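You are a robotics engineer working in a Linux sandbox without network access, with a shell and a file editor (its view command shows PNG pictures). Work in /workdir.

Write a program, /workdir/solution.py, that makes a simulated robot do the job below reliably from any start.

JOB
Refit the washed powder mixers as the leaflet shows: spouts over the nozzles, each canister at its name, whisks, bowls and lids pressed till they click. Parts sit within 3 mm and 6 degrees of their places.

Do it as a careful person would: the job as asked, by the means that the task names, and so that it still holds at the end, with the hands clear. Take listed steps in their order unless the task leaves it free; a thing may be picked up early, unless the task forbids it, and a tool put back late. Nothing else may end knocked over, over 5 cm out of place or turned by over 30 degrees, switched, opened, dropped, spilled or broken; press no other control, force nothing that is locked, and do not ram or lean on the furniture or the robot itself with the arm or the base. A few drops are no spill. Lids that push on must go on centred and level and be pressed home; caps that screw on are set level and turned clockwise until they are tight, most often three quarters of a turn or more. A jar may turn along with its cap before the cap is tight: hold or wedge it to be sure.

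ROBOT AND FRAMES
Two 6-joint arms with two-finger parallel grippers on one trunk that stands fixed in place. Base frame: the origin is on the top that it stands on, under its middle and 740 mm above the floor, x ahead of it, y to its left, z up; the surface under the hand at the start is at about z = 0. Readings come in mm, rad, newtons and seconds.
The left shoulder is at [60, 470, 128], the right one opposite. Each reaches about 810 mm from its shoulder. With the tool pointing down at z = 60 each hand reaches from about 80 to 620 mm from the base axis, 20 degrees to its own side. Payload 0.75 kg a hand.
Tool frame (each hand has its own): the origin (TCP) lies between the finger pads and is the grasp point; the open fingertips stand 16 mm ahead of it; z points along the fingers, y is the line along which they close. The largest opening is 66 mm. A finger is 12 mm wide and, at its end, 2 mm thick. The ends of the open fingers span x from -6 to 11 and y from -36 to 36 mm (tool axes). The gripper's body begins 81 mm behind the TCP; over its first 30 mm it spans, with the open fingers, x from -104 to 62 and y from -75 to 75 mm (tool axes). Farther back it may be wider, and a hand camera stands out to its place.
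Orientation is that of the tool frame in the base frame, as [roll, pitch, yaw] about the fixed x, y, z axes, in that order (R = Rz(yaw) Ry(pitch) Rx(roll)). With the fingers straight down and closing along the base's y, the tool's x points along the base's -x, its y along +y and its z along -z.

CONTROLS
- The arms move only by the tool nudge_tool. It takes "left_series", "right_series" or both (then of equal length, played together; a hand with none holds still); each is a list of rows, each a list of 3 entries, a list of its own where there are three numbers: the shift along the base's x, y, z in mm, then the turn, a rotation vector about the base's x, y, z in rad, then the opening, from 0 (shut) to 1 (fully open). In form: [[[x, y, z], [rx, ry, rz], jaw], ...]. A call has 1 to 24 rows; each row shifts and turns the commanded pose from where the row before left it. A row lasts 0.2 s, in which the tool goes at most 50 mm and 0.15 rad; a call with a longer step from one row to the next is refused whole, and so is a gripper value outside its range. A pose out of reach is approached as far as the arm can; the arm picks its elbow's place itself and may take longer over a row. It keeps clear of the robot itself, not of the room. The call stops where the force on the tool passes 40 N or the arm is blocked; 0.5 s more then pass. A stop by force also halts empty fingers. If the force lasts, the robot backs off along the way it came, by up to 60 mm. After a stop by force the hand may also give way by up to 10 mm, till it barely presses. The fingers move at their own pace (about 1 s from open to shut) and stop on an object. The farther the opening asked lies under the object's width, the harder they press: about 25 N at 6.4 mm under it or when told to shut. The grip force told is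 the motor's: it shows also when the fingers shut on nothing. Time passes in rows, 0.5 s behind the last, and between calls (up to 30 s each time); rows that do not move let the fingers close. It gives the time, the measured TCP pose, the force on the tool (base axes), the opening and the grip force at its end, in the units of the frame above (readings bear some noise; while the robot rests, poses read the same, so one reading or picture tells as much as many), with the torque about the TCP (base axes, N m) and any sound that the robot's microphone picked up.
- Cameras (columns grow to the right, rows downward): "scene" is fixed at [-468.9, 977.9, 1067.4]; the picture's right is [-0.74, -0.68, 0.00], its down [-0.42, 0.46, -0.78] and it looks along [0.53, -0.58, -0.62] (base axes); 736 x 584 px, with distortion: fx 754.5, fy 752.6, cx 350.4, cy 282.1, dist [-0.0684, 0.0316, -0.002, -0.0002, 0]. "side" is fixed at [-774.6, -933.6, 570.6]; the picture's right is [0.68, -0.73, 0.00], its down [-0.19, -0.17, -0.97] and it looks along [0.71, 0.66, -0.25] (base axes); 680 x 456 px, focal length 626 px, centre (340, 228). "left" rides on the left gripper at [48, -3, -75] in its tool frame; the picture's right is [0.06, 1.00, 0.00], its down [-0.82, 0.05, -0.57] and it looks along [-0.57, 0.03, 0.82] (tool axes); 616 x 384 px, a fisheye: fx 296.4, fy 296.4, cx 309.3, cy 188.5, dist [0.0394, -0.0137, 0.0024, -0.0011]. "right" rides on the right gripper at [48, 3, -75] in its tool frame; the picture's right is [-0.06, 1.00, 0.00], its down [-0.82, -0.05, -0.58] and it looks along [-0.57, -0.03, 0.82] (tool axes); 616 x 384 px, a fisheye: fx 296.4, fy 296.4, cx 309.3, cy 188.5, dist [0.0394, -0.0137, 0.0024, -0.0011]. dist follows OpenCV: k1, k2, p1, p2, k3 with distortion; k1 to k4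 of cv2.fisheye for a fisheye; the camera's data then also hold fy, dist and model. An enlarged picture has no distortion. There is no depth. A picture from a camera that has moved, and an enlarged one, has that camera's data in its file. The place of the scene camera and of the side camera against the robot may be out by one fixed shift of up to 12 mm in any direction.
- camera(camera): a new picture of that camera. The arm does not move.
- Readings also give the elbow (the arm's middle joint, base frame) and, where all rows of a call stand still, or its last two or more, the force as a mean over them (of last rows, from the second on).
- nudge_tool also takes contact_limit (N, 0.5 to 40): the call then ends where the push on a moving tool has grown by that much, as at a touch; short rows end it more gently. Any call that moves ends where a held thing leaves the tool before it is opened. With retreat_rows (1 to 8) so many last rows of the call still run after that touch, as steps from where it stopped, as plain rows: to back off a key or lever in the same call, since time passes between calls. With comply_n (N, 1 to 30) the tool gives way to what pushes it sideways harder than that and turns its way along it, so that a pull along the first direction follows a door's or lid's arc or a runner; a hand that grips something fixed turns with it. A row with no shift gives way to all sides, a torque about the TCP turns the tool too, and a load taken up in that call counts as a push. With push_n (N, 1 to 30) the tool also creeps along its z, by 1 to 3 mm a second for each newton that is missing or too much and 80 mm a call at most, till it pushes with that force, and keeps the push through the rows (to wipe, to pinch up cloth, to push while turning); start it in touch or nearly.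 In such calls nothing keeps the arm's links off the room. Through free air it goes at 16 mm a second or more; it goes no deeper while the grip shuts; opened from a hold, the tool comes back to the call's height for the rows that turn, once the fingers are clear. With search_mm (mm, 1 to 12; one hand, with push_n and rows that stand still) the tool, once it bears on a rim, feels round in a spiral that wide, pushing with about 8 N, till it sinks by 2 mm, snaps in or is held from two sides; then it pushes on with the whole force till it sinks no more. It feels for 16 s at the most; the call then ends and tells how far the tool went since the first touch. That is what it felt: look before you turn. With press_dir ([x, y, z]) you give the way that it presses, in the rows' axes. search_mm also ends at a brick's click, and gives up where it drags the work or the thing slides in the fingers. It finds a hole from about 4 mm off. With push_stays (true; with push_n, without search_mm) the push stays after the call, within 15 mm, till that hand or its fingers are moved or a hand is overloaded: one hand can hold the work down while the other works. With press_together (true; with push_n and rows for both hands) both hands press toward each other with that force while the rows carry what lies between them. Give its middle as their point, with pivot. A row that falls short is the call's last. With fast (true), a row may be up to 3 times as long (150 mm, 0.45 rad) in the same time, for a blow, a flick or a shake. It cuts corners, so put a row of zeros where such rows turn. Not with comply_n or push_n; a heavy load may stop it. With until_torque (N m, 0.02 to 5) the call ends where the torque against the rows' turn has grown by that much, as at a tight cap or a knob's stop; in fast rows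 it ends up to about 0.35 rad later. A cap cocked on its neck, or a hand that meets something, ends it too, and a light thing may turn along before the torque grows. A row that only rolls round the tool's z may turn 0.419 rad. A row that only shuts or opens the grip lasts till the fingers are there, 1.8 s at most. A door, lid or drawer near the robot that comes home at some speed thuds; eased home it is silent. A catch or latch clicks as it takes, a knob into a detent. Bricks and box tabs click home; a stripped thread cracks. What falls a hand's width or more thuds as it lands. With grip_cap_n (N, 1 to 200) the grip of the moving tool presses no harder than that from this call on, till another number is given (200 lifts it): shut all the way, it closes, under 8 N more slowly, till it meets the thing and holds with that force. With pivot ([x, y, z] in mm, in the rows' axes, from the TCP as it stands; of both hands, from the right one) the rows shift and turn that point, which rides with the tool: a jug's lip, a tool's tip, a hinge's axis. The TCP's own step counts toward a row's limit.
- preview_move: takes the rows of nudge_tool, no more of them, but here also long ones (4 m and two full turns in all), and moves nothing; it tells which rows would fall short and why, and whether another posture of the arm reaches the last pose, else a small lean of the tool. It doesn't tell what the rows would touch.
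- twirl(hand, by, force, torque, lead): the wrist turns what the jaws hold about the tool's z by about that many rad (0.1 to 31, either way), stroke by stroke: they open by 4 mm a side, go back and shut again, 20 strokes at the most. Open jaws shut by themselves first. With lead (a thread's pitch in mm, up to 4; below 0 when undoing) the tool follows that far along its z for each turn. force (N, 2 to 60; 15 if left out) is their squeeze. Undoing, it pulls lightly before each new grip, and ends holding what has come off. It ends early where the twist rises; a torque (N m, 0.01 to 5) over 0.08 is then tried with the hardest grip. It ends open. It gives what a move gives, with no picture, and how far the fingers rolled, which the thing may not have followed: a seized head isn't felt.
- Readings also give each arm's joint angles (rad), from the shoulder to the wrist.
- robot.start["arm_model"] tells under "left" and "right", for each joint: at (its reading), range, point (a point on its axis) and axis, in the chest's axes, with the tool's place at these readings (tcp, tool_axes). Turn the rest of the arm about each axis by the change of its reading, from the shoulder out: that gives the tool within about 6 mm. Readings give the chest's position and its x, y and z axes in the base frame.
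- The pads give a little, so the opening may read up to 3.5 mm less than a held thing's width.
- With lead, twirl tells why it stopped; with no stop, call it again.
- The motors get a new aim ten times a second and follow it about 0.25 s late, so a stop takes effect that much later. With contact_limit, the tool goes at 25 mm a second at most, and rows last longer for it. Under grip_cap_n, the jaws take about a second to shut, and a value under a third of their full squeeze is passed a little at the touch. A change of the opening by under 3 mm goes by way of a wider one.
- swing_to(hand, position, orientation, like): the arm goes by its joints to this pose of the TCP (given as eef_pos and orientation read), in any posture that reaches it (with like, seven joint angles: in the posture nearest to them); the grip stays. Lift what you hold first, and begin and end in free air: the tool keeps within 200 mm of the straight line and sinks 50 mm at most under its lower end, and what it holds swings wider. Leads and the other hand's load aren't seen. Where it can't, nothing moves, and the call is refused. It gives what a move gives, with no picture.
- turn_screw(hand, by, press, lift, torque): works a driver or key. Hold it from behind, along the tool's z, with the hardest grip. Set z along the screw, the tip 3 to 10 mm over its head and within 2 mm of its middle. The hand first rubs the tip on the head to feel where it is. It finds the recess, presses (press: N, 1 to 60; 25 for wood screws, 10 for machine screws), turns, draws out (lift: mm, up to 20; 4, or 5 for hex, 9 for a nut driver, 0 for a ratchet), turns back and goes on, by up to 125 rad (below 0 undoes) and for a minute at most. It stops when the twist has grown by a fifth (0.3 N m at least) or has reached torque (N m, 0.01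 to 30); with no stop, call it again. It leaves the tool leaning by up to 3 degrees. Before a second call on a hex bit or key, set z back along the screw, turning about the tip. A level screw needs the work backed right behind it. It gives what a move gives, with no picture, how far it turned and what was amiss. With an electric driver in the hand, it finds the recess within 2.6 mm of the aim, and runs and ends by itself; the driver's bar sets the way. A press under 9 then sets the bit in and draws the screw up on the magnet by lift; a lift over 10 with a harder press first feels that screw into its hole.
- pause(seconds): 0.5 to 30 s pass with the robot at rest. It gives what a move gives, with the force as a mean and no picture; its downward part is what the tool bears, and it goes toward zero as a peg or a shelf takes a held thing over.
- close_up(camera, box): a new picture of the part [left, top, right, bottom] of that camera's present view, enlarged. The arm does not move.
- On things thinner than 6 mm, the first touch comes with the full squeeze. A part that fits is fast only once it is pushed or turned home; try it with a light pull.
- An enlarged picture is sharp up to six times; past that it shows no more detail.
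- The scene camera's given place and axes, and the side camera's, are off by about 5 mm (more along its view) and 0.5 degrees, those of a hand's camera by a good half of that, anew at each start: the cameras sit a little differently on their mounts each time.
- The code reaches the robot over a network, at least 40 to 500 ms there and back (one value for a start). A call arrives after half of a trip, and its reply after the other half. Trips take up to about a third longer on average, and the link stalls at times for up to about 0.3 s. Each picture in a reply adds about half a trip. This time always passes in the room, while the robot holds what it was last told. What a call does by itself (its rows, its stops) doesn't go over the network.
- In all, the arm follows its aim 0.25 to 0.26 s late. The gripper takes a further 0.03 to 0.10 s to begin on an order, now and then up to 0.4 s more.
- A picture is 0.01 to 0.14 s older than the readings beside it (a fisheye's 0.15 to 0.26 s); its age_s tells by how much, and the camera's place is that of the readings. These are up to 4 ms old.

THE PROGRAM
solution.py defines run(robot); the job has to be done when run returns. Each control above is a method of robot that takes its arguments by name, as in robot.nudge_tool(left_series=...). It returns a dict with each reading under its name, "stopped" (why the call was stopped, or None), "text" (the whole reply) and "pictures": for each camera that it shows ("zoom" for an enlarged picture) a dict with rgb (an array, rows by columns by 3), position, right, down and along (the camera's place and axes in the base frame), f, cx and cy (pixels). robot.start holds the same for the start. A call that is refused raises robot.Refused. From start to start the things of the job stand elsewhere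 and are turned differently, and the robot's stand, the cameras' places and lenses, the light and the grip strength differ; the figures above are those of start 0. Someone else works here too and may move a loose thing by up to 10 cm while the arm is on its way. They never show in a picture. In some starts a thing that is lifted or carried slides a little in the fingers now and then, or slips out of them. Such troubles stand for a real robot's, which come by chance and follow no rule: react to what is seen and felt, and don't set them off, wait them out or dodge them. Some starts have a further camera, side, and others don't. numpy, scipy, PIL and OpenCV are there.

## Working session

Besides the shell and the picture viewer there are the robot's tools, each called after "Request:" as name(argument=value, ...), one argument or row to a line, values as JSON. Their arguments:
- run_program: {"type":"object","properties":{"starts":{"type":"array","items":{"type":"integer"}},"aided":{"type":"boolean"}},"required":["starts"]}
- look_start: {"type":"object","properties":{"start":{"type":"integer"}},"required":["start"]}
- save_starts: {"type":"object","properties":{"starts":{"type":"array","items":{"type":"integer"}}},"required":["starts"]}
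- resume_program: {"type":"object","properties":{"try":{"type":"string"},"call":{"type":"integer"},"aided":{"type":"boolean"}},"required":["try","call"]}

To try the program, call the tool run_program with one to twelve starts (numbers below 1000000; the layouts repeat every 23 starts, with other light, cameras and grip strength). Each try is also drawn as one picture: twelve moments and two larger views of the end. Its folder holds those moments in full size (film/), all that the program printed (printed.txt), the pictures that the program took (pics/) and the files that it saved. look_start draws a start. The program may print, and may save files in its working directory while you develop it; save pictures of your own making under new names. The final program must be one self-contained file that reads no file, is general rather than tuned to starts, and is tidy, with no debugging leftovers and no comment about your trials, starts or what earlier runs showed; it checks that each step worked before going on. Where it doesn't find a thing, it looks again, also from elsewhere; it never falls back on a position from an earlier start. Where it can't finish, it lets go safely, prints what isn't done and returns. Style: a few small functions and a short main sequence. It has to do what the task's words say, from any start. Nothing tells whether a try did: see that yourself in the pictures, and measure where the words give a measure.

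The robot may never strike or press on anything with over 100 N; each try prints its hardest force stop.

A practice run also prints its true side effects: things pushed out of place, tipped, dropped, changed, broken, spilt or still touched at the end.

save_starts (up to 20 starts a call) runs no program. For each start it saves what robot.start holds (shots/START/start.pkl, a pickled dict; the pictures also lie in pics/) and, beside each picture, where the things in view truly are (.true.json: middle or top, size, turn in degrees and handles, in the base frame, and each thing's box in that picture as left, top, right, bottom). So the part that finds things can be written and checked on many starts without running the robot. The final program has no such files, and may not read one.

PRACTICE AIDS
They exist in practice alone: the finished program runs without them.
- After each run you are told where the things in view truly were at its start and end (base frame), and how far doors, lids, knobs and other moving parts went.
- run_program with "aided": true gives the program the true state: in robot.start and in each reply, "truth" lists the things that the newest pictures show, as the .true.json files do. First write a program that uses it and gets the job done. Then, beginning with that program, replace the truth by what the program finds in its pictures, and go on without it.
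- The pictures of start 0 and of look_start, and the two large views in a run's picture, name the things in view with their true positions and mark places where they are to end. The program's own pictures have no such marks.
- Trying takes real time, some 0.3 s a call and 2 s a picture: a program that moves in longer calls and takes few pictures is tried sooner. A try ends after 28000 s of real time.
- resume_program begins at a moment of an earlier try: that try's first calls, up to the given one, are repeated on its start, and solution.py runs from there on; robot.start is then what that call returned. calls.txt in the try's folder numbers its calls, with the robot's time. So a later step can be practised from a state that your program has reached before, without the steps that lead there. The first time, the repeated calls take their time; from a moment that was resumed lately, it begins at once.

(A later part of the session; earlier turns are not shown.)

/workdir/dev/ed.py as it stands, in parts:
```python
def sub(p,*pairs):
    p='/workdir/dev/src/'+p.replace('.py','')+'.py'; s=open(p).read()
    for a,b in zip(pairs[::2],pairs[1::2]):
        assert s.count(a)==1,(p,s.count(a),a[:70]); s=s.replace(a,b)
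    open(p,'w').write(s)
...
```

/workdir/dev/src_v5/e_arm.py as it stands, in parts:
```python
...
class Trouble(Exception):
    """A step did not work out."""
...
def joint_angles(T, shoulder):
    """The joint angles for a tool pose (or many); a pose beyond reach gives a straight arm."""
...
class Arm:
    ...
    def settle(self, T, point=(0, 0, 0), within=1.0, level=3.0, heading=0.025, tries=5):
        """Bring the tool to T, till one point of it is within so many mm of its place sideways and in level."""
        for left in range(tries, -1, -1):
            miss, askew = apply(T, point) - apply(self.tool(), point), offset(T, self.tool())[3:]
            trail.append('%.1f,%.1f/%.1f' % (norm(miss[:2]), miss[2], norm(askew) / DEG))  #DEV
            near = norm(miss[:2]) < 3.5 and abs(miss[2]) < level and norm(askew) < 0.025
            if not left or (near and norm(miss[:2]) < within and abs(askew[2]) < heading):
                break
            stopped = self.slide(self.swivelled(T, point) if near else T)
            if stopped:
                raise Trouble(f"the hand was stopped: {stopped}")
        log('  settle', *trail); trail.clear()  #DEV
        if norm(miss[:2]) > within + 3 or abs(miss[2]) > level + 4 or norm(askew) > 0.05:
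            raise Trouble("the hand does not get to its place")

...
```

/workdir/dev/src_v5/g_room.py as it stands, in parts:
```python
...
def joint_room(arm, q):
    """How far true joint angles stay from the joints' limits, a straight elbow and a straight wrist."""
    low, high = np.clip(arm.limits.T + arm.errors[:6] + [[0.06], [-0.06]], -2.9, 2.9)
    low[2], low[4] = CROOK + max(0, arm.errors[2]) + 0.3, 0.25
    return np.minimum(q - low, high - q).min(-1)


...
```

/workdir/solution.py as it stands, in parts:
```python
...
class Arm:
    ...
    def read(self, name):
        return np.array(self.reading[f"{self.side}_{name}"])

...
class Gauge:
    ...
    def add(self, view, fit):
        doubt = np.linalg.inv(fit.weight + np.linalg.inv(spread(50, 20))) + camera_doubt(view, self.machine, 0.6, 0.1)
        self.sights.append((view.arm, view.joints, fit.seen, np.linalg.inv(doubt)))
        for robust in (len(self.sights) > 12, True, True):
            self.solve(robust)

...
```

```bash
cd /workdir; cat > /tmp/e5.py <<'E'
from ed import *
sub('e_arm','''        for left in range(tries, -1, -1):
''','''        if joint_room(self, joint_angles(T, self.shoulder)) < -0.06:
            raise Trouble("the place is out of the hand's reach")
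        for left in range(tries, -1, -1):
''')
E
PYTHONPATH=$PYTHONPATH:dev python3 /tmp/e5.py; cat dev/build.py; cat dev/src/a_geom.py dev/src/f_gauge.py dev/src/h_start.py; sed -n 1,48p dev/src/c_models.py
```

```text
import glob,sys
src=''.join(open(f).read() for f in sorted(glob.glob('/workdir/dev/src/*.py')))
open('/workdir/dev/sol.py','w').write(src.rstrip()+'\n')
if len(sys.argv)>1:
    if sys.argv[1]=='final': out=''.join(l for l in src.splitlines(True) if not l.rstrip().endswith('#DEV')).rstrip()+'\n'
    else: out=src.rstrip()+'\n\n\n'+''.join(open(f'/workdir/dev/{n}.py').read() for n in sys.argv[1:])
    open('/workdir/solution.py','w').write(out)
"""Refit the two powder mixers.

Every part is found by colour, measured by fitting its known shape to the
edges in a hand camera's picture, gripped, measured again in the fingers and
set in its place.  The machine itself is the gauge: its edges tell where the
hand truly is, whatever the motors read.  Lengths are in mm, angles in rad.
"""
import functools
import itertools

import cv2
import numpy as np
from scipy.sparse.csgraph import dijkstra
from scipy.spatial.transform import Rotation

# ---------------------------------------------------------------- geometry

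X, Y, Z = np.eye(3)
DEG = np.pi / 180
norm = np.linalg.norm
K6, trail, log = np.array([1, 1, 1, 57.3, 57.3, 57.3]), [], print  #DEV
def f1(v): return '[' + ' '.join('%.1f' % x for x in np.ravel(v)) + ']'  #DEV


def unit(v):
    v = np.asarray(v, float)
    return v / np.maximum(norm(v, axis=-1, keepdims=True), 1e-12)


def rot(vector):
    return Rotation.from_rotvec(vector).as_matrix()


def rotvec(R):
    return Rotation.from_matrix(R).as_rotvec()


def turn(axis, angles):
    """Rotation matrices about the x (0), y (1) or z (2) axis."""
    R, i, j = np.zeros(np.shape(angles) + (3, 3)), (axis + 1) % 3, (axis + 2) % 3
    R[..., axis, axis], R[..., j, i], R[..., i, j] = 1, np.sin(angles), -np.sin(angles)
    R[..., i, i] = R[..., j, j] = np.cos(angles)
    return R


def pose(R, p=(0, 0, 0)):
    """A pose, or many, as 4 x 4 matrices."""
    T = np.zeros(np.broadcast(R[..., 0], p).shape[:-1] + (4, 4))
    T[..., :3, :3], T[..., :3, 3], T[..., 3, 3] = R, p, 1
    return T


def flat(x, y, z=0.0, yaw=0.0):
    return pose(turn(2, yaw), np.stack(np.broadcast_arrays(x, y, z), -1))


def inv(T):
    R = np.swapaxes(T[..., :3, :3], -1, -2)
    return pose(R, -(R @ T[..., :3, 3:])[..., 0])


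def grid(*ranges):
    """Every combination of the values, as one array for each range."""
    return np.reshape(np.meshgrid(*ranges, indexing="ij"), (len(ranges), -1))


def apply(T, points):
    """Points carried by a pose, or by each of many."""
    shift = T[:3, 3] if T.ndim == 2 else T[:, None, :3, 3]
    return np.asarray(points, float) @ np.swapaxes(T[..., :3, :3], -1, -2) + shift


def moved(T, step):
    """T shifted by step[:3] and turned about its own origin by step[3:], in its parent's axes."""
    return pose(rot(step[3:]) @ T[:3, :3], T[:3, 3] + step[:3])


def shifted(T, shift):
    return pose(T[:3, :3], T[:3, 3] + shift)


def offset(A, B):
    """The step that moves B to A."""
    return np.r_[A[:3, 3] - B[:3, 3], rotvec(A[:3, :3] @ B[:3, :3].T)]


def from_axes(axes, origin):
    u, _, vt = np.linalg.svd(np.array(axes, float).T)
    return pose(u @ vt, origin)


def yaw_of(T):
    return np.arctan2(T[1, 0], T[0, 0])


def upright(T):
    return T[2, 2] > 0.99


def wrap(angle):
    return (angle + np.pi) % (2 * np.pi) - np.pi


def angle_between(a, b):
    return np.arctan2(norm(np.cross(a, b)), np.dot(a, b))


# ------------------------------------------------------------- calibration

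def spread(mm, degrees):
    """A pose's covariance from its standard errors, each one number or three."""
    return np.diag(np.r_[np.ones(3) * mm, np.ones(3) * degrees * DEG] ** 2)


def lever(arm):
    """Carries a small step about one point to a point that lies by arm from it."""
    return np.block([[np.eye(3), -np.cross(np.eye(3), arm)], [np.zeros((3, 3)), np.eye(3)]])


def both(R):
    return np.kron(np.eye(2), R)


def camera_doubt(view, T, mm, degrees):
    """The covariance that a doubt about the camera's place lays on a thing at T."""
    A = lever(T[:3, 3] - view.camera[:3, 3])
    return A @ spread(mm, degrees) @ A.T


def measure(view, shape, T, doubt, screens=NOTHING, **options):
    """fit_shape for a shape thought to be at T in the room; the screens are given in the room too."""
    eye = inv(view.camera)
    B = both(eye[:3, :3])
    fit = fit_shape(view, shape, eye @ T, B @ doubt @ B.T, view.screens + screens.placed(eye), **options)
    fit.seen, fit.T, fit.weight = fit.T, view.camera @ fit.T, B.T @ fit.weight @ B
    return fit


class Gauge:
    """Finds the machine's place and both arms' errors from the hand cameras' views of the machine."""

    ARM_DOUBT = np.r_[[0.04] * 6, 1e-6, 0.002, 0.007, 0.01, 0.01, 1e-6, [1.0] * 3, [0.005] * 3]
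    MACHINE_DOUBT = np.array([100, 100, 0.3, 1e-4, 1e-4, 0.3])

    def __init__(self, arms, machine):
        self.arms, self.machine, self.sights = arms, machine, []
        self.prior = np.r_[self.ARM_DOUBT, self.ARM_DOUBT, self.MACHINE_DOUBT] ** -2
        self.covariance = np.diag(1 / self.prior)

    def slopes(self, arm, q):
        """How the machine, as seen from these joint angles, parts from the model with each unknown."""
        tool, points, axes = linkage(q + arm.slack(q), arm.shoulder)
        joints = np.vstack([np.cross(axes, self.machine[:3, 3] - points).T, axes.T])
        J = np.hstack([np.zeros((6, 36)), -np.eye(6)])
        first = 18 * self.arms.index(arm)
        J[:, first:first + 18] = np.hstack([joints, joints * weight_torques(q),
                                            lever(self.machine[:3, 3] - tool[:3, 3]) @ both(tool[:3, :3])])
        return J

    def doubt(self, view):
        J = self.slopes(view.arm, view.joints)
        return J @ self.covariance @ J.T + camera_doubt(view, self.machine, 0.8, 0.15)

    def add(self, view, fit):
        doubt = np.linalg.inv(fit.weight + np.linalg.inv(spread(50, 20))) + camera_doubt(view, self.machine, 0.6, 0.1)
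        self.sights.append((view.arm, view.joints, fit.seen, np.linalg.inv(doubt)))
        for robust in (len(self.sights) > 12, True, True):
            self.solve(robust)

    def solve(self, robust):
        H = np.diag(self.prior)
        g = -self.prior * np.r_[self.arms[0].errors, self.arms[1].errors, 0, 0, self.machine[2, 3], 0, 0, 0]
        for arm, q, seen, weight in self.sights:
            miss, J = offset(self.machine, arm.tool_at(q) @ arm.mount @ seen), self.slopes(arm, q)
            weight = weight / (1 + robust * (miss @ weight @ miss) / 15)
            H, g = H + J.T @ weight @ J, g + J.T @ weight @ miss
        self.covariance = np.linalg.inv(H)
        step = self.covariance @ g
        self.arms[0].errors += step[:18]
        self.arms[1].errors += step[18:36]
        self.machine = moved(self.machine, step[36:])


# ------------------------------------------------------- getting the bearings

def find_mount(arm):
    """Find where the camera truly sits on the hand, from how it sees the fingers."""
    view = arm.look(apply(arm.tool(), grid((-10, 10), (-45, 45), (-10, 20)).T))
    for along in range(-16, 17, 4):
        fit = fit_shape(view, fingers(view.gap), shifted(inv(arm.stated_mount), along * Z), spread(3.5, 0.3), reach=40)
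        if fit.support > arm.mount_support:
            arm.mount, arm.mount_support = inv(fit.T), fit.support
    log('MOUNT', arm.side, 'sup %.2f' % arm.mount_support, f1(offset(inv(arm.mount), inv(arm.stated_mount)) * K6))  #DEV


def sight_machine(view, gauge, screens=NOTHING):
    """Measure the machine in a view, from where the gauge expects it."""
    doubt = gauge.doubt(view)
    reach = 3 * np.sqrt(np.trace(doubt[:3, :3])) * view.focal[0] / norm(gauge.machine[:3, 3] - view.camera[:3, 3])
    return measure(view, MACHINE, gauge.machine, 2 * doubt, screens, reach=int(np.clip(reach, 8, 60)), stages=(9, 5, 3, 3))


def search_machine(view):
    """The best of many tries to lay the machine on a picture, anywhere between the arms."""
    fits = []
    for x, y, yaw in itertools.product((230, 310, 390), (-80, 0, 80), (-0.1, 0.1)):
        T = flat(x, y, 0, yaw)
        fits.append(measure(view, MACHINE, T, spread((40, 40, 1), (0.1, 0.1, 6)) + camera_doubt(view, T, 8, 2.5),
                            reach=45, stages=(12, 8, 5)))
    best = max(fits, key=lambda fit: fit.support * np.sqrt(fit.count))
    return measure(view, MACHINE, best.T, spread(10, 2), stages=(6, 4, 3))


# ------------------------------------------------- the machine and its parts
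# The machine's origin lies on the table between its two bosses, x toward its tower.
# A part's origin is the middle of its underside; a spout points along its -x.

LANES = (55.0, -55.0)
DECK, BRACKET, TOWER = 54.6, 35.8, 140.0
HOLE_X, BAY_X = -52.0, 102.0


def bend(start, corner, end, count=5):
    t = np.linspace(0, 1, count)[:, None]
    return list((1 - t) ** 2 * start + 2 * t * (1 - t) * corner + t ** 2 * end)


def machine_shape():
    shape = (box(-34.3, 39.6, -99.2, 99.2, 3.1, DECK, 0.7) + box(39.6, 165.2, -99.2, 99.2, 3.1, TOWER, 0.7)
             + box(-67.8, -34.3, -79.6, 79.6, BRACKET - 4, BRACKET, 0.2) + box(-36.5, 168, -117.4, 117.4, 0.6, 3.1, 0.6)
             + label([(39.6, 20.1, 77.9), (39.6, -20.1, 77.9), (39.6, -20.1, 118), (39.6, 20.1, 118)]))
    lane = (lathe([(14.8, DECK), (14.8, 63.2), (13.5, 64.9), (0, 64.9)], 0.3)
            + lathe([(2.9, 64.9), (2.9, 74.8), (1.9, 75.8), (0, 75.8)], 0.3, 12)
            + lathe([(8.47, BRACKET), (8.45, BRACKET)]).clear().placed(flat(HOLE_X, 0))
            + loft([rectangle(42.1 + i, 161.7 - i, i - 32.6, 32.6 - i, z)
                    for i, z in ((0, TOWER), (0, 147.9), (2.4, 147.9), (4, 146.3), (4, TOWER))], 0.3, spacing=4.1)
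            + label(rectangle(91, 113.1, -23.1, 23.1, TOWER))
            + label([(39.6, 31, 121), (39.6, -31, 121), (39.6, -31, 135), (39.6, 31, 135)]))
    return sum((lane.placed(flat(0, y)) for y in LANES), shape)


def finger_shape():
    """The finger on the tool's +y side, with the jaws shut."""
    horn = block([(-25.2, 6.7, -51.2), (21.7, 7.1, -51.2), (21.7, 32.8, -51.2), (-25.2, 32.8, -51.2)]
                 + rectangle(-1.2, 9, 0, 1.55, 15.9), 0.1)
    drum = lathe([(0, 0), (13.5, 0), (13.5, 28), (0, 28)], sides=12).placed(pose(rot(-X * np.pi / 2), (13, 5.5, -48)))
    return Shape(horn.triangles, horn.edges[horn.edges[:, 2] > -40]) + (drum + box(-25, 21, 6.5, 34, -80, -51)).edgeless()


def fingers(gap):
    one = FINGER.placed(flat(0, gap / 2))
    other = one.placed(np.diag([1.0, -1, 1, 1]))
    return one + Shape(other.triangles[:, ::-1], other.edges)


MACHINE, FINGER = machine_shape(), finger_shape()
SEAL_SHAPE = lathe([(16.55, 0), (18.8, 0), (20, 1.3), (20, 7.7), (18.8, 9), (16.55, 9), (15.35, 7.7), (15.35, 1.3), (16.55, 0)])
WHISK_SHAPE = lathe([(0, 0), (14, 0), (14, 1.4), (6.47, 1.4)] + bend((6.47, 23), (6.47, 26), (3.5, 26)) + [(0, 26)], sides=32)
NOZZLE_SHAPE = lathe([(5, 0), (7.53, 0), (7.53, 21.6), (11.55, 21.6), (11.55, 34), (9.25, 34), (9.25, 24), (5, 22), (5, 0)],
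                     sides=32)
CUP = lathe([(24.1, 0), (24.1, 32), (25, 36), (28.1, 42), (29, 46), (29, 62), (26.3, 62), (25.3, 60), (25.3, 46),
```

```bash
cd /workdir; export OMP_NUM_THREADS=1 OPENBLAS_NUM_THREADS=1; python3 dev/build.py final; wc solution.py; python3 -c "import ast;ast.parse(open('solution.py').read());print('ok')"; grep -nE "log\(|trail|tell\(|save|K6|open\(|DEV|pickle|truth" solution.py | head -30; cat dev/build.py
```

```text
 1955 12773 97115 solution.py
ok
376:    gx, gy = (cv2.Sobel(np.log(cv2.GaussianBlur(view.tones, (0, 0), 1.0)), cv2.CV_32F, i, 1 - i, scale=0.25) for i in (1, 0))
1286:    tones = np.log(view.rgb + 6.0)
import glob,sys
src=''.join(open(f).read() for f in sorted(glob.glob('/workdir/dev/src/*.py')))
open('/workdir/dev/sol.py','w').write(src.rstrip()+'\n')
if len(sys.argv)>1:
    if sys.argv[1]=='final': out=''.join(l for l in src.splitlines(True) if not l.rstrip().endswith('#DEV')).rstrip()+'\n'
    else: out=src.rstrip()+'\n\n\n'+''.join(open(f'/workdir/dev/{n}.py').read() for n in sys.argv[1:])
    open('/workdir/solution.py','w').write(out)
```

```bash
cd /workdir; cat > /tmp/unused.py <<'E'
import ast,re,collections
s=open('solution.py').read(); t=ast.parse(s)
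names=collections.Counter()
for n in ast.walk(t):
    if isinstance(n,ast.Name) and isinstance(n.ctx,ast.Load): names[n.id]+=1
    if isinstance(n,ast.Attribute) and isinstance(n.ctx,ast.Load): names[n.attr]+=1
for n in ast.walk(t):
    if isinstance(n,(ast.FunctionDef,ast.ClassDef)) and not names[n.name] and not n.name.startswith('__'): print('def',n.name,n.lineno)
    if isinstance(n,ast.Attribute) and isinstance(n.ctx,ast.Store) and not names[n.attr]: print('attr',n.attr,n.lineno)
for n in t.body:
    if isinstance(n,ast.Assign):
        for x in ast.walk(n):
            if isinstance(x,ast.Name) and isinstance(x.ctx,ast.Store) and not names[x.id]: print('const',x.id,n.lineno)
    if isinstance(n,(ast.Import,ast.ImportFrom)):
        for a in n.names:
            if not names[(a.asname or a.name).split('.')[0]]: print('import',a.name)
for f in ast.walk(t):
    if isinstance(f,ast.FunctionDef):
        st=set(x.id for x in ast.walk(f) if isinstance(x,ast.Name) and isinstance(x.ctx,ast.Store))|set(a.arg for a in f.args.args)
        ld=set(x.id for x in ast.walk(f) if isinstance(x,ast.Name) and isinstance(x.ctx,ast.Load))
        u=[v for v in st-ld if v not in('_','self')]
        if u: print('local',f.name,u)
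import builtins
defined=set(dir(builtins))
for n in ast.walk(t):
    if isinstance(n,ast.Name) and isinstance(n.ctx,ast.Store): defined.add(n.id)
    if isinstance(n,(ast.FunctionDef,ast.ClassDef)): defined.add(n.name)
    if isinstance(n,ast.arg): defined.add(n.arg)
    if isinstance(n,ast.ExceptHandler) and n.name: defined.add(n.name)
    if isinstance(n,(ast.Import,ast.ImportFrom)):
        for a in n.names: defined.add((a.asname or a.name).split('.')[0])
print('undefined',set(n.id for n in ast.walk(t) if isinstance(n,ast.Name))-defined)
print('longest',sorted([(f.end_lineno-f.lineno+1,f.name) for f in ast.walk(t) if isinstance(f,ast.FunctionDef)])[-10:])
print(max(len(l) for l in s.splitlines()))
E
python3 /tmp/unused.py; sed -n 1,620p solution.py | head -c 29000
```

```text
def angle_between 102
def run 1946
undefined set()
longest [(16, 'take'), (18, 'cheapest'), (18, 'press_home'), (20, 'find'), (20, 'put_on'), (21, 'solid'), (21, 'stopover_costs'), (24, 'sort_colours'), (26, 'refit'), (29, 'fit_shape')]
139
"""Refit the two powder mixers.

Every part is found by colour, measured by fitting its known shape to the
edges in a hand camera's picture, gripped, measured again in the fingers and
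set in its place.  The machine itself is the gauge: its edges tell where the
hand truly is, whatever the motors read.  Lengths are in mm, angles in rad.
"""
import functools
import itertools

import cv2
import numpy as np
from scipy.sparse.csgraph import dijkstra
from scipy.spatial.transform import Rotation

# ---------------------------------------------------------------- geometry

X, Y, Z = np.eye(3)
DEG = np.pi / 180
norm = np.linalg.norm


def unit(v):
    v = np.asarray(v, float)
    return v / np.maximum(norm(v, axis=-1, keepdims=True), 1e-12)


def rot(vector):
    return Rotation.from_rotvec(vector).as_matrix()


def rotvec(R):
    return Rotation.from_matrix(R).as_rotvec()


def turn(axis, angles):
    """Rotation matrices about the x (0), y (1) or z (2) axis."""
    R, i, j = np.zeros(np.shape(angles) + (3, 3)), (axis + 1) % 3, (axis + 2) % 3
    R[..., axis, axis], R[..., j, i], R[..., i, j] = 1, np.sin(angles), -np.sin(angles)
    R[..., i, i] = R[..., j, j] = np.cos(angles)
    return R


def pose(R, p=(0, 0, 0)):
    """A pose, or many, as 4 x 4 matrices."""
    T = np.zeros(np.broadcast(R[..., 0], p).shape[:-1] + (4, 4))
    T[..., :3, :3], T[..., :3, 3], T[..., 3, 3] = R, p, 1
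    return T


def flat(x, y, z=0.0, yaw=0.0):
    return pose(turn(2, yaw), np.stack(np.broadcast_arrays(x, y, z), -1))


def inv(T):
    R = np.swapaxes(T[..., :3, :3], -1, -2)
    return pose(R, -(R @ T[..., :3, 3:])[..., 0])


def grid(*ranges):
    """Every combination of the values, as one array for each range."""
    return np.reshape(np.meshgrid(*ranges, indexing="ij"), (len(ranges), -1))


def apply(T, points):
    """Points carried by a pose, or by each of many."""
    shift = T[:3, 3] if T.ndim == 2 else T[:, None, :3, 3]
    return np.asarray(points, float) @ np.swapaxes(T[..., :3, :3], -1, -2) + shift


def moved(T, step):
    """T shifted by step[:3] and turned about its own origin by step[3:], in its parent's axes."""
    return pose(rot(step[3:]) @ T[:3, :3], T[:3, 3] + step[:3])


def shifted(T, shift):
    return pose(T[:3, :3], T[:3, 3] + shift)


def offset(A, B):
    """The step that moves B to A."""
    return np.r_[A[:3, 3] - B[:3, 3], rotvec(A[:3, :3] @ B[:3, :3].T)]


def from_axes(axes, origin):
    u, _, vt = np.linalg.svd(np.array(axes, float).T)
    return pose(u @ vt, origin)


def yaw_of(T):
    return np.arctan2(T[1, 0], T[0, 0])


def upright(T):
    return T[2, 2] > 0.99


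def wrap(angle):
    return (angle + np.pi) % (2 * np.pi) - np.pi


def angle_between(a, b):
    return np.arctan2(norm(np.cross(a, b)), np.dot(a, b))


# ------------------------------------------------------------------ shapes

class Shape:
    """Triangles that hide things, and points along the edges that a picture can show.

    An edge row holds the point, its tangent, the normals of the two faces that meet there,
    whether they make a crease, and how truly the edge is modelled (mm).
    """

    def __init__(self, triangles, edges):
        self.triangles, self.edges = triangles, edges

    def __add__(self, other):
        return Shape(np.vstack([self.triangles, other.triangles]), np.vstack([self.edges, other.edges]))

    def placed(self, T):
        edges = self.edges.copy()
        edges[:, :3] = apply(T, edges[:, :3])
        for i in (3, 6, 9):
            edges[:, i:i + 3] = edges[:, i:i + 3] @ T[:3, :3].T
        return Shape(apply(T, self.triangles), edges)

    def clear(self):
        return Shape(self.triangles[:0], self.edges)

    def edgeless(self):
        return Shape(self.triangles, self.edges[:0])

    def specks(self, count):
        """Points strewn evenly over the faces."""
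        chance, t = np.random.default_rng(0), self.triangles
        areas = np.cumsum(norm(np.cross(t[:, 1] - t[:, 0], t[:, 2] - t[:, 0]), axis=1))
        chosen = t[np.searchsorted(areas, (np.arange(count) + 0.5) / count * areas[-1])]
        return np.sum(chosen * chance.dirichlet((1, 1, 1), count)[..., None], 1)

    def outline(self, eye):
        """The creases and silhouettes that face the eye."""
        e = self.edges
        a, b = (np.sum(e[:, i:i + 3] * (eye - e[:, :3]), 1) > 0 for i in (6, 9))
        return e[(a != b) | ((e[:, 12] > 0) & a)]


NOTHING = Shape(np.zeros((0, 3, 3)), np.zeros((0, 14)))


def solid(corners, quads, slack, spacing=2.37):
    """A shape from four-sided faces whose corners run counter-clockwise seen from outside."""
    corners, quads = np.array(corners, float), np.array(quads)
    c = corners[quads]
    normals = unit(np.cross(c[:, 2] - c[:, 0], c[:, 3] - c[:, 1]))
    sides = {}
    for normal, quad in zip(normals, quads):
        for i, j in zip(quad, np.roll(quad, -1)):
            sides.setdefault((min(i, j), max(i, j)), []).append(normal)
    edges = []
    for (i, j), faces in sides.items():
        a, b = corners[i], corners[j]
        crease = len(faces) == 1 or faces[0] @ faces[1] < 0.85
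        length = norm(b - a)
        if length > 0.1 and (crease or faces[0] @ faces[1] < 0.99999):
            count = int(length / spacing) + 1
            tail = np.r_[(b - a) / length, faces[0], faces[-1], crease, slack]
            edges += [np.r_[a + (b - a) * (k + 0.5) / count, tail] for k in range(count)]
    triangles = np.vstack([c[:, [0, 1, 2]], c[:, [0, 2, 3]]])
    area = norm(np.cross(triangles[:, 1] - triangles[:, 0], triangles[:, 2] - triangles[:, 0]), axis=1)
    return Shape(triangles[area > 1e-6], np.array(edges).reshape(-1, 14))


def loft(rings, slack, **more):
    """The skin over rings of equally many corners; a last ring like the first closes it."""
    rings = np.array(rings, float)
    closed = np.allclose(rings[0], rings[-1])
    m, n = len(rings) - closed, rings.shape[1]
    quads = [[i * n + k, i * n + (k + 1) % n, (i + 1) % m * n + (k + 1) % n, (i + 1) % m * n + k]
             for i in range(len(rings) - 1) for k in range(n)]
    return solid(rings[:m].reshape(-1, 3), quads, slack, **more)


def lathe(profile, slack=0.15, sides=40):
    """A round shape from (radius, height) pairs that run up its outside."""
    a = np.arange(sides) * 2 * np.pi / sides
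    return loft([np.c_[r * np.cos(a), r * np.sin(a), 0 * a + z] for r, z in profile], slack)


def rectangle(x0, x1, y0, y1, z):
    return [(x0, y0, z), (x1, y0, z), (x1, y1, z), (x0, y1, z)]


def block(corners, slack):
    return solid(corners, [[3, 2, 1, 0], [4, 5, 6, 7], [0, 1, 5, 4], [1, 2, 6, 5], [2, 3, 7, 6], [3, 0, 4, 7]], slack)


def box(x0, x1, y0, y1, z0, z1, slack=0.15):
    return block(rectangle(x0, x1, y0, y1, z0) + rectangle(x0, x1, y0, y1, z1), slack)


def walls(x0, x1, y0, y1, z0, z1, thick, slack=0.15):
    outer, inner = (x0, x1, y0, y1), (x0 + thick, x1 - thick, y0 + thick, y1 - thick)
    return loft([rectangle(*outer, z0), rectangle(*outer, z1), rectangle(*inner, z1), rectangle(*inner, z0)], slack)


def label(corners):
    return solid(corners, [[0, 1, 2, 3]], 0.1, spacing=1.53).clear()


def pipe(path, radius, slack=0.3):
    """A round pipe along (x, z) points."""
    path = np.array([(x, 0, z) for x, z in path], float)
    legs = unit(np.diff(path, axis=0))
    along = unit(np.vstack([legs[:1], legs[:-1] + legs[1:], legs[-1:]]))
    a = np.arange(16)[:, None] * np.pi / 8
    return loft([p + radius * (np.cos(a) * Y + np.sin(a) * np.cross(t, Y)) for p, t in zip(path, along)], slack)


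def hidden(points, triangles, margin=0.6, batch=100):
    """Which points lie behind a triangle, both given from the eye."""
    normals = np.cross(triangles[:, 1] - triangles[:, 0], triangles[:, 2] - triangles[:, 0])
    heights = np.sum(normals * triangles[:, 0], 1)
    triangles, normals, heights = triangles[heights < 0], normals[heights < 0], heights[heights < 0]
    sides = np.cross(triangles, np.roll(triangles, -1, 1)).transpose(1, 2, 0).copy()
    rays, covered = unit(points), np.zeros(len(points), bool)
    for first in range(0, len(points), batch):
        i, j = np.nonzero(np.all(rays[first:first + batch] @ sides <= 0, 0))
        depth = heights[j] / np.minimum(np.sum(normals[j] * rays[first + i], 1), -1e-9)
        covered[first + i[depth < norm(points[first + i], axis=1) - margin]] = True
    return covered


# ------------------------------------------------- the machine and its parts
# The machine's origin lies on the table between its two bosses, x toward its tower.
# A part's origin is the middle of its underside; a spout points along its -x.

LANES = (55.0, -55.0)
DECK, BRACKET, TOWER = 54.6, 35.8, 140.0
HOLE_X, BAY_X = -52.0, 102.0


def bend(start, corner, end, count=5):
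    t = np.linspace(0, 1, count)[:, None]
    return list((1 - t) ** 2 * start + 2 * t * (1 - t) * corner + t ** 2 * end)


def machine_shape():
    shape = (box(-34.3, 39.6, -99.2, 99.2, 3.1, DECK, 0.7) + box(39.6, 165.2, -99.2, 99.2, 3.1, TOWER, 0.7)
             + box(-67.8, -34.3, -79.6, 79.6, BRACKET - 4, BRACKET, 0.2) + box(-36.5, 168, -117.4, 117.4, 0.6, 3.1, 0.6)
             + label([(39.6, 20.1, 77.9), (39.6, -20.1, 77.9), (39.6, -20.1, 118), (39.6, 20.1, 118)]))
    lane = (lathe([(14.8, DECK), (14.8, 63.2), (13.5, 64.9), (0, 64.9)], 0.3)
            + lathe([(2.9, 64.9), (2.9, 74.8), (1.9, 75.8), (0, 75.8)], 0.3, 12)
            + lathe([(8.47, BRACKET), (8.45, BRACKET)]).clear().placed(flat(HOLE_X, 0))
            + loft([rectangle(42.1 + i, 161.7 - i, i - 32.6, 32.6 - i, z)
                    for i, z in ((0, TOWER), (0, 147.9), (2.4, 147.9), (4, 146.3), (4, TOWER))], 0.3, spacing=4.1)
            + label(rectangle(91, 113.1, -23.1, 23.1, TOWER))
            + label([(39.6, 31, 121), (39.6, -31, 121), (39.6, -31, 135), (39.6, 31, 135)]))
    return sum((lane.placed(flat(0, y)) for y in LANES), shape)


def finger_shape():
    """The finger on the tool's +y side, with the jaws shut."""
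    horn = block([(-25.2, 6.7, -51.2), (21.7, 7.1, -51.2), (21.7, 32.8, -51.2), (-25.2, 32.8, -51.2)]
                 + rectangle(-1.2, 9, 0, 1.55, 15.9), 0.1)
    drum = lathe([(0, 0), (13.5, 0), (13.5, 28), (0, 28)], sides=12).placed(pose(rot(-X * np.pi / 2), (13, 5.5, -48)))
    return Shape(horn.triangles, horn.edges[horn.edges[:, 2] > -40]) + (drum + box(-25, 21, 6.5, 34, -80, -51)).edgeless()


def fingers(gap):
    one = FINGER.placed(flat(0, gap / 2))
    other = one.placed(np.diag([1.0, -1, 1, 1]))
    return one + Shape(other.triangles[:, ::-1], other.edges)


MACHINE, FINGER = machine_shape(), finger_shape()
SEAL_SHAPE = lathe([(16.55, 0), (18.8, 0), (20, 1.3), (20, 7.7), (18.8, 9), (16.55, 9), (15.35, 7.7), (15.35, 1.3), (16.55, 0)])
WHISK_SHAPE = lathe([(0, 0), (14, 0), (14, 1.4), (6.47, 1.4)] + bend((6.47, 23), (6.47, 26), (3.5, 26)) + [(0, 26)], sides=32)
NOZZLE_SHAPE = lathe([(5, 0), (7.53, 0), (7.53, 21.6), (11.55, 21.6), (11.55, 34), (9.25, 34), (9.25, 24), (5, 22), (5, 0)],
                     sides=32)
CUP = lathe([(24.1, 0), (24.1, 32), (25, 36), (28.1, 42), (29, 46), (29, 62), (26.3, 62), (25.3, 60), (25.3, 46),
             (20.65, 33), (20.65, 0), (24.1, 0)], 0.25)
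SPOUT = pipe([(-22, 23)] + bend((-44, 21), (-52, 20.3), (-52, 13)) + [(-52, 7.3)], 5)
TRAP_SHAPE = lathe([(21.9, 0), (24.2, 0), (24.2, 8), (29, 8), (29, 18), (28.5, 20), (20.9, 20), (16.9, 13.4), (21.9, 10.8), (21.9, 0)])
CHUTE = pipe([(-55, 23)] + bend((-86, 23), (-96.4, 23), (-96.4, 12)) + [(-96.4, 5)], 9.2, 0.6)
CANISTER_SHAPE = (walls(-55.1, 55.1, -27.9, 27.9, 0, 35.3, 2.7, 0.4) + walls(-55.1, 55.1, -27.9, 27.9, 35.3, 100, 2.7).clear()
                  + CHUTE + label([(-55.1, 22.5, 63.3), (-55.1, -22.5, 63.3), (-55.1, -22.5, 79.2), (-55.1, 22.5, 79.2)]))
LID_SHAPE = (box(-55.5, 55.5, -28.25, 28.25, 6.8, 13.1, 0.3) + box(-51.3, 51.3, -24.1, 24.1, 0, 6.8, 0.4)
             + box(-25, 25, -6.6, 6.6, 13.1, 27.6, 0.6))
STAND_SHAPE = sum((lathe([(11.4, 8), (11.4, 22), (8.5, 22), (8.5, 8)], 0.5, 16).placed(flat(x, 0)) for x in (26, -26)),
                  box(-50, 50, -25, 25, 0, 8, 0.6))
LEAFLET_SHAPE = solid([(-96.5, 210, 0), (-96.5, -210, 0), (0, -210, 265), (0, 210, 265)], [[0, 1, 2, 3]], 1.5, spacing=6)
ARM_FOOT = lathe([(114, 0), (114, 14), (90, 14), (76, 80), (62, 80), (62, 170), (1, 170)], sides=16)
ROBOT_SHAPE = (ARM_FOOT.placed(flat(60, 470)) + ARM_FOOT.placed(flat(60, -470)) + lathe([(54, 0), (54, 45), (30, 85)], sides=12)
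               + lathe([(20, 0), (20, 450)], sides=8).placed(pose(rot(-20 * DEG * Y), (10, 0, 60))))


# ------------------------------------------------------------------ vision

class View:
    """One picture, with its lens.  Points are given in the camera's own axes."""

    def __init__(self, picture):
        self.rgb = picture["rgb"]
        self.stated = from_axes([picture["right"], picture["down"], picture["along"]], picture["position"])
        self.focal = np.array([picture["f"], picture.get("fy", picture["f"])])
        self.centre = np.array([picture["cx"], picture["cy"]]) - 0.5
        self.model, self.dist = picture.get("model"), picture.get("dist")
        self.size = np.array(self.rgb.shape[1::-1])
        self.tones = cv2.GaussianBlur(self.rgb.astype(np.float32), (0, 0), 0.8) + 12

    def project(self, points):
        xy = points[..., :2] / np.maximum(points[..., 2:], 1e-3)
        r = np.maximum(norm(xy, axis=-1, keepdims=True), 1e-9)
        if self.model == "fisheye":
            a = np.arctan(r)
            xy = xy / r * a * np.polyval([*self.dist[::-1], 1], a * a)
        elif self.model:
            k1, k2, p1, p2, k3 = self.dist
            x, y, rr = xy[..., :1], xy[..., 1:], np.minimum(r * r, 1)
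            xy = xy * np.polyval([k3, k2, k1, 1], rr) + np.concatenate(
                [2 * p1 * x * y + p2 * (rr + 2 * x * x), p1 * (rr + 2 * y * y) + 2 * p2 * x * y], -1)
        return xy * self.focal + self.centre

    def holds(self, pixels, border=3):
        return np.all((pixels > border) & (pixels < self.size - 1 - border), -1)


def sample(image, pixels):
    grid = pixels.reshape(-1, pixels.shape[-2], 2).astype(np.float32)
    values = cv2.remap(image, grid[..., 0], grid[..., 1], cv2.INTER_LINEAR, borderMode=cv2.BORDER_REPLICATE)
    return values.reshape(pixels.shape[:-1] + image.shape[2:])


def seen_edges(view, shape, T, screens=NOTHING):
    """The edge rows of a shape at T that the picture shows, past the screens (both in camera axes)."""
    rows = shape.outline(inv(T)[:3, 3])
    points = apply(T, rows[:, :3])
    inside = (points[:, 2] > 10) & view.holds(view.project(points))
    rows, points = rows[inside], points[inside]
    return rows[~hidden(points, np.vstack([apply(T, shape.triangles), screens.triangles]))]


def traced(view, rows, T):
    """The edges' pixels and their unit normals in the picture."""
    points = apply(T, rows[:, :3])
    pixels = view.project(points)
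    along = unit(view.project(points + 0.1 * rows[:, 3:6] @ T[:3, :3].T) - pixels)
    return pixels, along[:, ::-1] * [-1, 1]


def steps_across(view, pixels, normals, reach, keep=4):
    """The strongest steps of tone across each edge: where they lie along its normal, and their strength."""
    across = np.arange(-reach - 2, reach + 3)
    line = pixels[:, None] + across[:, None] * normals[:, None]
    side = (normals[:, ::-1] * [1, -1])[:, None]
    profile = sum(sample(view.tones, line + k * side) for k in (-1.5, 0, 1.5)) / 3
    slope = norm(profile[:, 2:] - profile[:, :-2], axis=2)
    before, here, after = slope[:, :-2], slope[:, 1:-1], slope[:, 2:]
    peaks = np.where((here >= before) & (here > after), here / profile[:, 2:-2].mean(2), 0)
    places = across[2:-2] + 0.5 * (after - before) / np.maximum(2 * here - before - after, 1e-6)
    best = np.argsort(-peaks, axis=1)[:, :keep]
    return np.take_along_axis(places, best, 1), np.take_along_axis(peaks, best, 1)


def pixel_jacobian(view, rows, T, normals):
    """How a step of the pose (as for moved) carries each edge along its normal."""
    points = apply(T, rows[:, :3])
    pixels = view.project(points)
    slope = np.stack([np.sum((view.project(points + 0.01 * e) - pixels) * normals, 1) / 0.01 for e in (X, Y, Z)], 1)
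    return np.hstack([slope, np.cross(points - T[:3, 3], slope)])


def best_shift(view, pixels, normals, weights, reach):
    """The shift of the whole outline in the picture that lays it best on edges of the same direction."""
    gx, gy = (cv2.Sobel(np.log(cv2.GaussianBlur(view.tones, (0, 0), 1.0)), cv2.CV_32F, i, 1 - i, scale=0.25) for i in (1, 0))
    field = np.dstack([np.sum(gx * gx - gy * gy, 2), np.sum(2 * gx * gy, 2)])
    field /= norm(field, axis=2, keepdims=True) + 0.01
    field = np.pad(cv2.GaussianBlur(field, (0, 0), 1.0), ((reach, reach), (reach, reach), (0, 0)))
    doubled = np.c_[normals[:, 0] ** 2 - normals[:, 1] ** 2, 2 * normals[:, 0] * normals[:, 1]] * weights[:, None]
    score = np.zeros((2 * reach + 1,) * 2, np.float32)
    for (u, v), d in list(zip(np.rint(pixels).astype(int), doubled.astype(np.float32)))[::1 + len(pixels) // 700]:
        score += field[v:v + 2 * reach + 1, u:u + 2 * reach + 1] @ d
    return np.array(np.unravel_index(score.argmax(), score.shape))[::-1] - reach


class Fit:
    """A shape's pose in a camera's axes, the weight of that finding, and how well the edges bore it out."""

    def __init__(self, T, weight=np.zeros((6, 6)), support=0.0, count=0):
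        self.T, self.weight, self.support, self.count = T, weight, support, count


def fit_shape(view, shape, start, spread, screens=NOTHING, reach=0, stages=(10, 5, 3)):
    """Lay a shape on the picture's edges.  spread is the covariance of the start pose;
    with reach the outline is first sought that many pixels around."""
    prior, T = np.linalg.inv(spread), start
    for stage, span in enumerate(stages):
        rows = seen_edges(view, shape, T, screens)
        if len(rows) < 12:
            return Fit(start)
        pixels, normals = traced(view, rows, T)
        if reach and stage == 0:
            shift = best_shift(view, pixels, normals, 1 / (0.3 + rows[:, 13]), reach)
            J = pixel_jacobian(view, rows, T, normals) / np.sqrt(len(rows) / 10)
            T = moved(T, np.linalg.solve(J.T @ J + prior, J.T @ (normals @ shift) / np.sqrt(len(rows) / 10)))
            pixels, normals = traced(view, rows, T)
        places, strength = steps_across(view, pixels, normals, span)
        trust = np.clip((strength - 0.03) / 0.12, 0, 1) * np.sqrt(strength / (strength[:, :1] + 1e-6))
        noise = np.hypot(0.45, rows[:, 13] * view.focal[0] / norm(apply(T, rows[:, :3]), axis=1))
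        J = pixel_jacobian(view, rows, T, normals)
        for width in span * np.array([0.6, 0.45, 0.3, 0.2, 0.15]):
            miss = places - np.sum((view.project(apply(T, rows[:, :3])) - pixels) * normals, 1)[:, None]
            scale = np.hypot(width, 1.5 * noise)[:, None]
            votes = trust * np.exp(-0.5 * (miss / scale) ** 2)
            pick = votes.argmax(1)[:, None]
            vote, miss = (np.take_along_axis(a, pick, 1)[:, 0] for a in (votes, miss))
            w = vote / (6 * (noise ** 2 + 0.3 * width ** 2))
            weight = J.T @ (J * w[:, None])
            T = moved(T, np.linalg.solve(weight + prior, J.T @ (w * miss) - prior @ offset(T, start)))
    fit = Fit(T, weight, np.average(vote, weights=1 / (0.3 + rows[:, 13])), len(rows))
    return fit


# -------------------------------------------------------------------- arms

UPPER_ARM, CROOK, FOREARM, HAND = 305.9, 0.1959, 300.0, 199.7
FULL_GAP = 66.0
STICTION = np.array([5, 9.5, 5.5, 2.3, 2, 3.5]) / 1000  # how far each joint's aim leads it before it moves
LEVERS = np.array([450, 400, 300, 90, 180, 70])  # about how far the hand goes with a radian of each joint
STILL = np.zeros(6)


class Trouble(Exception):
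    """A step did not work out."""


def linkage(q, shoulder):
    """For joint angles (or many): the tool's pose, a point on each joint's axis, and those axes."""
    q = np.moveaxis(q, -1, 0)
    waist = turn(2, q[0])
    forearm = waist @ turn(1, q[1] + q[2])
    rolled = forearm @ turn(2, q[3])
    hand = rolled @ turn(1, q[4]) @ turn(2, q[5])
    elbow = shoulder + UPPER_ARM * (waist @ turn(1, q[1] + CROOK))[..., 2]
    wrist = elbow + FOREARM * forearm[..., 2]
    points = np.stack([shoulder + 0 * elbow] * 2 + [elbow] + [wrist] * 3, -2)
    axes = np.stack([waist[..., 2], waist[..., 1], waist[..., 1], forearm[..., 2], rolled[..., 1], hand[..., 2]], -2)
    return pose(hand, wrist + HAND * hand[..., 2]), points, axes


def joint_angles(T, shoulder):
    """The joint angles for a tool pose (or many); a pose beyond reach gives a straight arm."""
    wrist = T[..., :3, 3] - HAND * T[..., :3, 2] - shoulder
    span = norm(wrist, axis=-1)
    waist, lean = np.arctan2(wrist[..., 1], wrist[..., 0]), np.arccos(wrist[..., 2] / span)
    up, down = (np.arccos(np.clip((a * a + span * span - b * b) / (2 * a * span), -1, 1))
                for a, b in ((UPPER_ARM, FOREARM), (FOREARM, UPPER_ARM)))
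    R = np.swapaxes(turn(2, waist) @ turn(1, lean + down), -1, -2) @ T[..., :3, :3]
    return np.stack([waist, lean - up - CROOK, up + down + CROOK, np.arctan2(R[..., 1, 2], R[..., 0, 2]),
                     np.arccos(np.clip(R[..., 2, 2], -1, 1)), np.arctan2(R[..., 2, 1], -R[..., 2, 0])], -1)


def weight_torques(q):
    """What the arm's own weight puts on each joint (N m)."""
    T, points, axes = linkage(q, np.zeros(3))
    centres = np.array([0.6 * points[2], 0.7 * points[2] + 0.3 * points[3], 0.3 * points[2] + 0.7 * points[3],
                        T[:3, 3] - 115 * T[:3, 2] - 7 * T[:3, 0]])
    borne = np.array([0.8, 0.32, 0.41, 0.72]) * (np.arange(6)[:, None] <= [1, 2, 3, 5])
    return np.sum(np.cross(np.sum(borne[..., None] * (centres - points[:, None]), 1), -0.00981 * Z) * axes, 1)


class Arm:
    """One arm.  Its poses are true ones: the motors' readings put right by self.errors, which are
    six joint offsets, six joint flexes (rad per N m) and a step of the tool on the wrist."""

    def __init__(self, robot, side):
        model = robot.start["arm_model"][side]
        self.robot, self.side, self.reading = robot, side, robot.start
        self.shoulder = np.add(model["point"][1], robot.start["chest position"])
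        self.limits = np.array(model["range"])[[0, 1, 3, 4, 5, 6]]
        self.lens = View(robot.start["pictures"][side])
        self.stated_mount = inv(self.read_pose()) @ self.lens.stated
        self.mount, self.mount_support = self.stated_mount, 0.0
        self.errors, self.fix, self.lead = np.zeros(18), np.eye(4), np.zeros(6)
        self.jaw, self.load, self.shunned = 1.0, None, []

    def read(self, name):
        return np.array(self.reading[f"{self.side}_{name}"])

    def read_pose(self):
        return pose(Rotation.from_euler("xyz", self.read("orientation")).as_matrix(), self.read("eef_pos"))

    def joints(self):
        return joint_angles(self.read_pose(), self.shoulder)

    def slack(self, q):
        return self.errors[:6] + self.errors[6:12] * weight_torques(q)

    def tool_at(self, q):
        return linkage(q + self.slack(q), self.shoulder)[0] @ moved(np.eye(4), self.errors[12:])

    def tool(self):
        """Where the tool is; self.fix is what the last look at the machine added to the model."""
        return self.fix @ self.tool_at(self.joints())

    def true_joints(self):
        return self.joints() + wrap(joint_angles(self.tool(), self.shoulder) - self.joints())

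    def joints_for(self, T):
        q = joint_angles(inv(self.fix) @ T @ inv(moved(np.eye(4), self.errors[12:])), self.shoulder)
        return q - self.slack(q - self.errors[:6])

    def play(self, steps, **options):
        """Send steps of the tool (as for moved) and tell why they were stopped, if they were."""
        rows = [[s[:3].tolist(), s[3:].tolist(), float(self.jaw)] for s in np.reshape(steps, (-1, 6))]
        for i in range(0, len(rows), 24):
            try:
                self.reading = self.robot.nudge_tool(**{f"{self.side}_series": rows[i:i + 24]}, **options)
            except self.robot.Refused as refusal:
                raise Trouble(f"a move was refused: {refusal}")
            stopped = self.reading["stopped"] or next((self.reading[key] for key in self.reading if "out of reach" in key), None)
            if stopped:
                return stopped

    def steer(self, path, **options):
        """Move the joints' aims as along a path of joint angles, and keep track of how far they lead the joints."""
        for step in np.diff(path, axis=0):
            self.lead = np.clip(self.lead + step, -STICTION, STICTION)
        T = linkage(path, self.shoulder)[0]
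        steps = [offset(b, a) for a, b in zip(T, T[1:])]
        shares = [int(max(norm(step[:3]) / 49, norm(step[3:]) / 0.148)) + 1 for step in steps]
        return self.play([step / n for step, n in zip(steps, shares) for _ in range(n)] + [STILL], **options)

    def follow(self, waypoints, pace):
        """Go by the joints through closely set waypoints, easing in and out."""
        path = np.vstack([self.joints(), waypoints])
        T = linkage(path, self.shoulder)[0]
        turns = Rotation.from_matrix(T[1:, :3, :3] @ np.swapaxes(T[:-1, :3, :3], 1, 2)).magnitude()
        effort = np.r_[0, np.cumsum(np.maximum(norm(np.diff(T[:, :3, 3], axis=0), axis=1) / 44, turns / 0.135) / pace)]
        speed = np.r_[0.2, 0.6, np.ones(max(0, int(effort[-1]) - 1)), 0.7, 0.4, 0.2, 0.08, 0.03]
        marks = np.r_[0, np.cumsum(speed)] * effort[-1] / speed.sum()
        return self.steer(np.stack([np.interp(marks, effort, column) for column in path.T], 1))

    def slide(self, T, pace=1.0, **options):
        """Go straight to T: first the aims take up the joints' friction, then the joints ease along."""
        start, here = self.joints(), self.tool()
        step = offset(T, here)
        t = np.linspace(0, 1, int(4 + 1.2 * np.sqrt(norm(step[:3]) + 200 * norm(step[3:])) / pace))
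        line = np.array([self.joints_for(moved(here, share * step)) for share in t * t * (3 - 2 * t)])
        line -= line[0]
        way = np.sign(line[-1]) * (np.abs(line[-1]) > 0.0012)
        take_up = way * STICTION - np.abs(way) * self.lead
        stopped = self.steer(start + np.vstack([STILL, 0.45 * take_up, 0.8 * take_up, take_up + np.abs(way) * line[1:]]), **options)
        stuck = (way != 0) & ((self.joints() - start) * way < np.minimum(0.0025, np.abs(line[-1]) / 2))
        self.lead[stuck] *= 0.75
        return stopped

    def swivelled(self, goal, point):
        """The tool turned by the wrist's joints, the finest ones, so that it heads as at the goal and a point of it
        lies plumb over its place there."""
        T = self.tool()
        T = T @ flat(0, 0, 0, offset(goal, T)[5] / min(T[2, 2], -0.5))
        wrist = T[:3, 3] - HAND * T[:3, 2]
        reach = apply(T, point) - wrist
        wanted = np.r_[(apply(goal, point) - wrist)[:2], 0]
        wanted[2] = -np.sqrt(max(0, reach @ reach - wanted @ wanted))
        return pose(rot(np.cross(unit(reach), unit(wanted))), wrist) @ shifted(T, -wrist)

    def settle(self, T, point=(0, 0, 0), within=1.0, level=3.0, heading=0.025, tries=5):
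        """Bring the tool to T, till one point of it is within so many mm of its place sideways and in level."""
        if joint_room(self, joint_angles(T, self.shoulder)) < -0.06:
            raise Trouble("the place is out of the hand's reach")
        for left in range(tries, -1, -1):
            miss, askew = apply(T, point) - apply(self.tool(), point), offset(T, self.tool())[3:]
            near = norm(miss[:2]) < 3.5 and abs(miss[2]) < level and norm(askew) < 0.025
            if not left or (near and norm(miss[:2]) < within and abs(askew[2]) < heading):
                break
            stopped = self.slide(self.swivelled(T, point) if near else T)
            if stopped:
                raise Trouble(f"the hand was stopped: {stopped}")
        if norm(miss[:2]) > within + 3 or abs(miss[2]) > level + 4 or norm(askew) > 0.05:
            raise Trouble("the hand does not get to its place")

    def grip(self, gap, **options):
        """Open or shut the jaws, and wait till they are there or on the load."""
        self.jaw = gap / FULL_GAP
        for _ in range(3):
            self.play([STILL] * 2, **options)
            if gap - 3 < self.read("finger_gap") < max(gap, self.load.width if self.load else 0) + 3:
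                break

    def look(self, points=()):
        """A picture from the hand's camera, enlarged round the points if they lie close enough together."""
        lens = self.lens
        pixels = lens.project(apply(inv(self.tool() @ self.mount), points)) if len(points) else np.array([(0, 0), lens.size])
        low, high = np.maximum(pixels.min(0), 0), np.minimum(pixels.max(0), lens.size)
        if max(high - low) > 1.15 * lens.size[1]:
            view = View(self.robot.camera(camera=self.side)["pictures"][self.side])
        els
```

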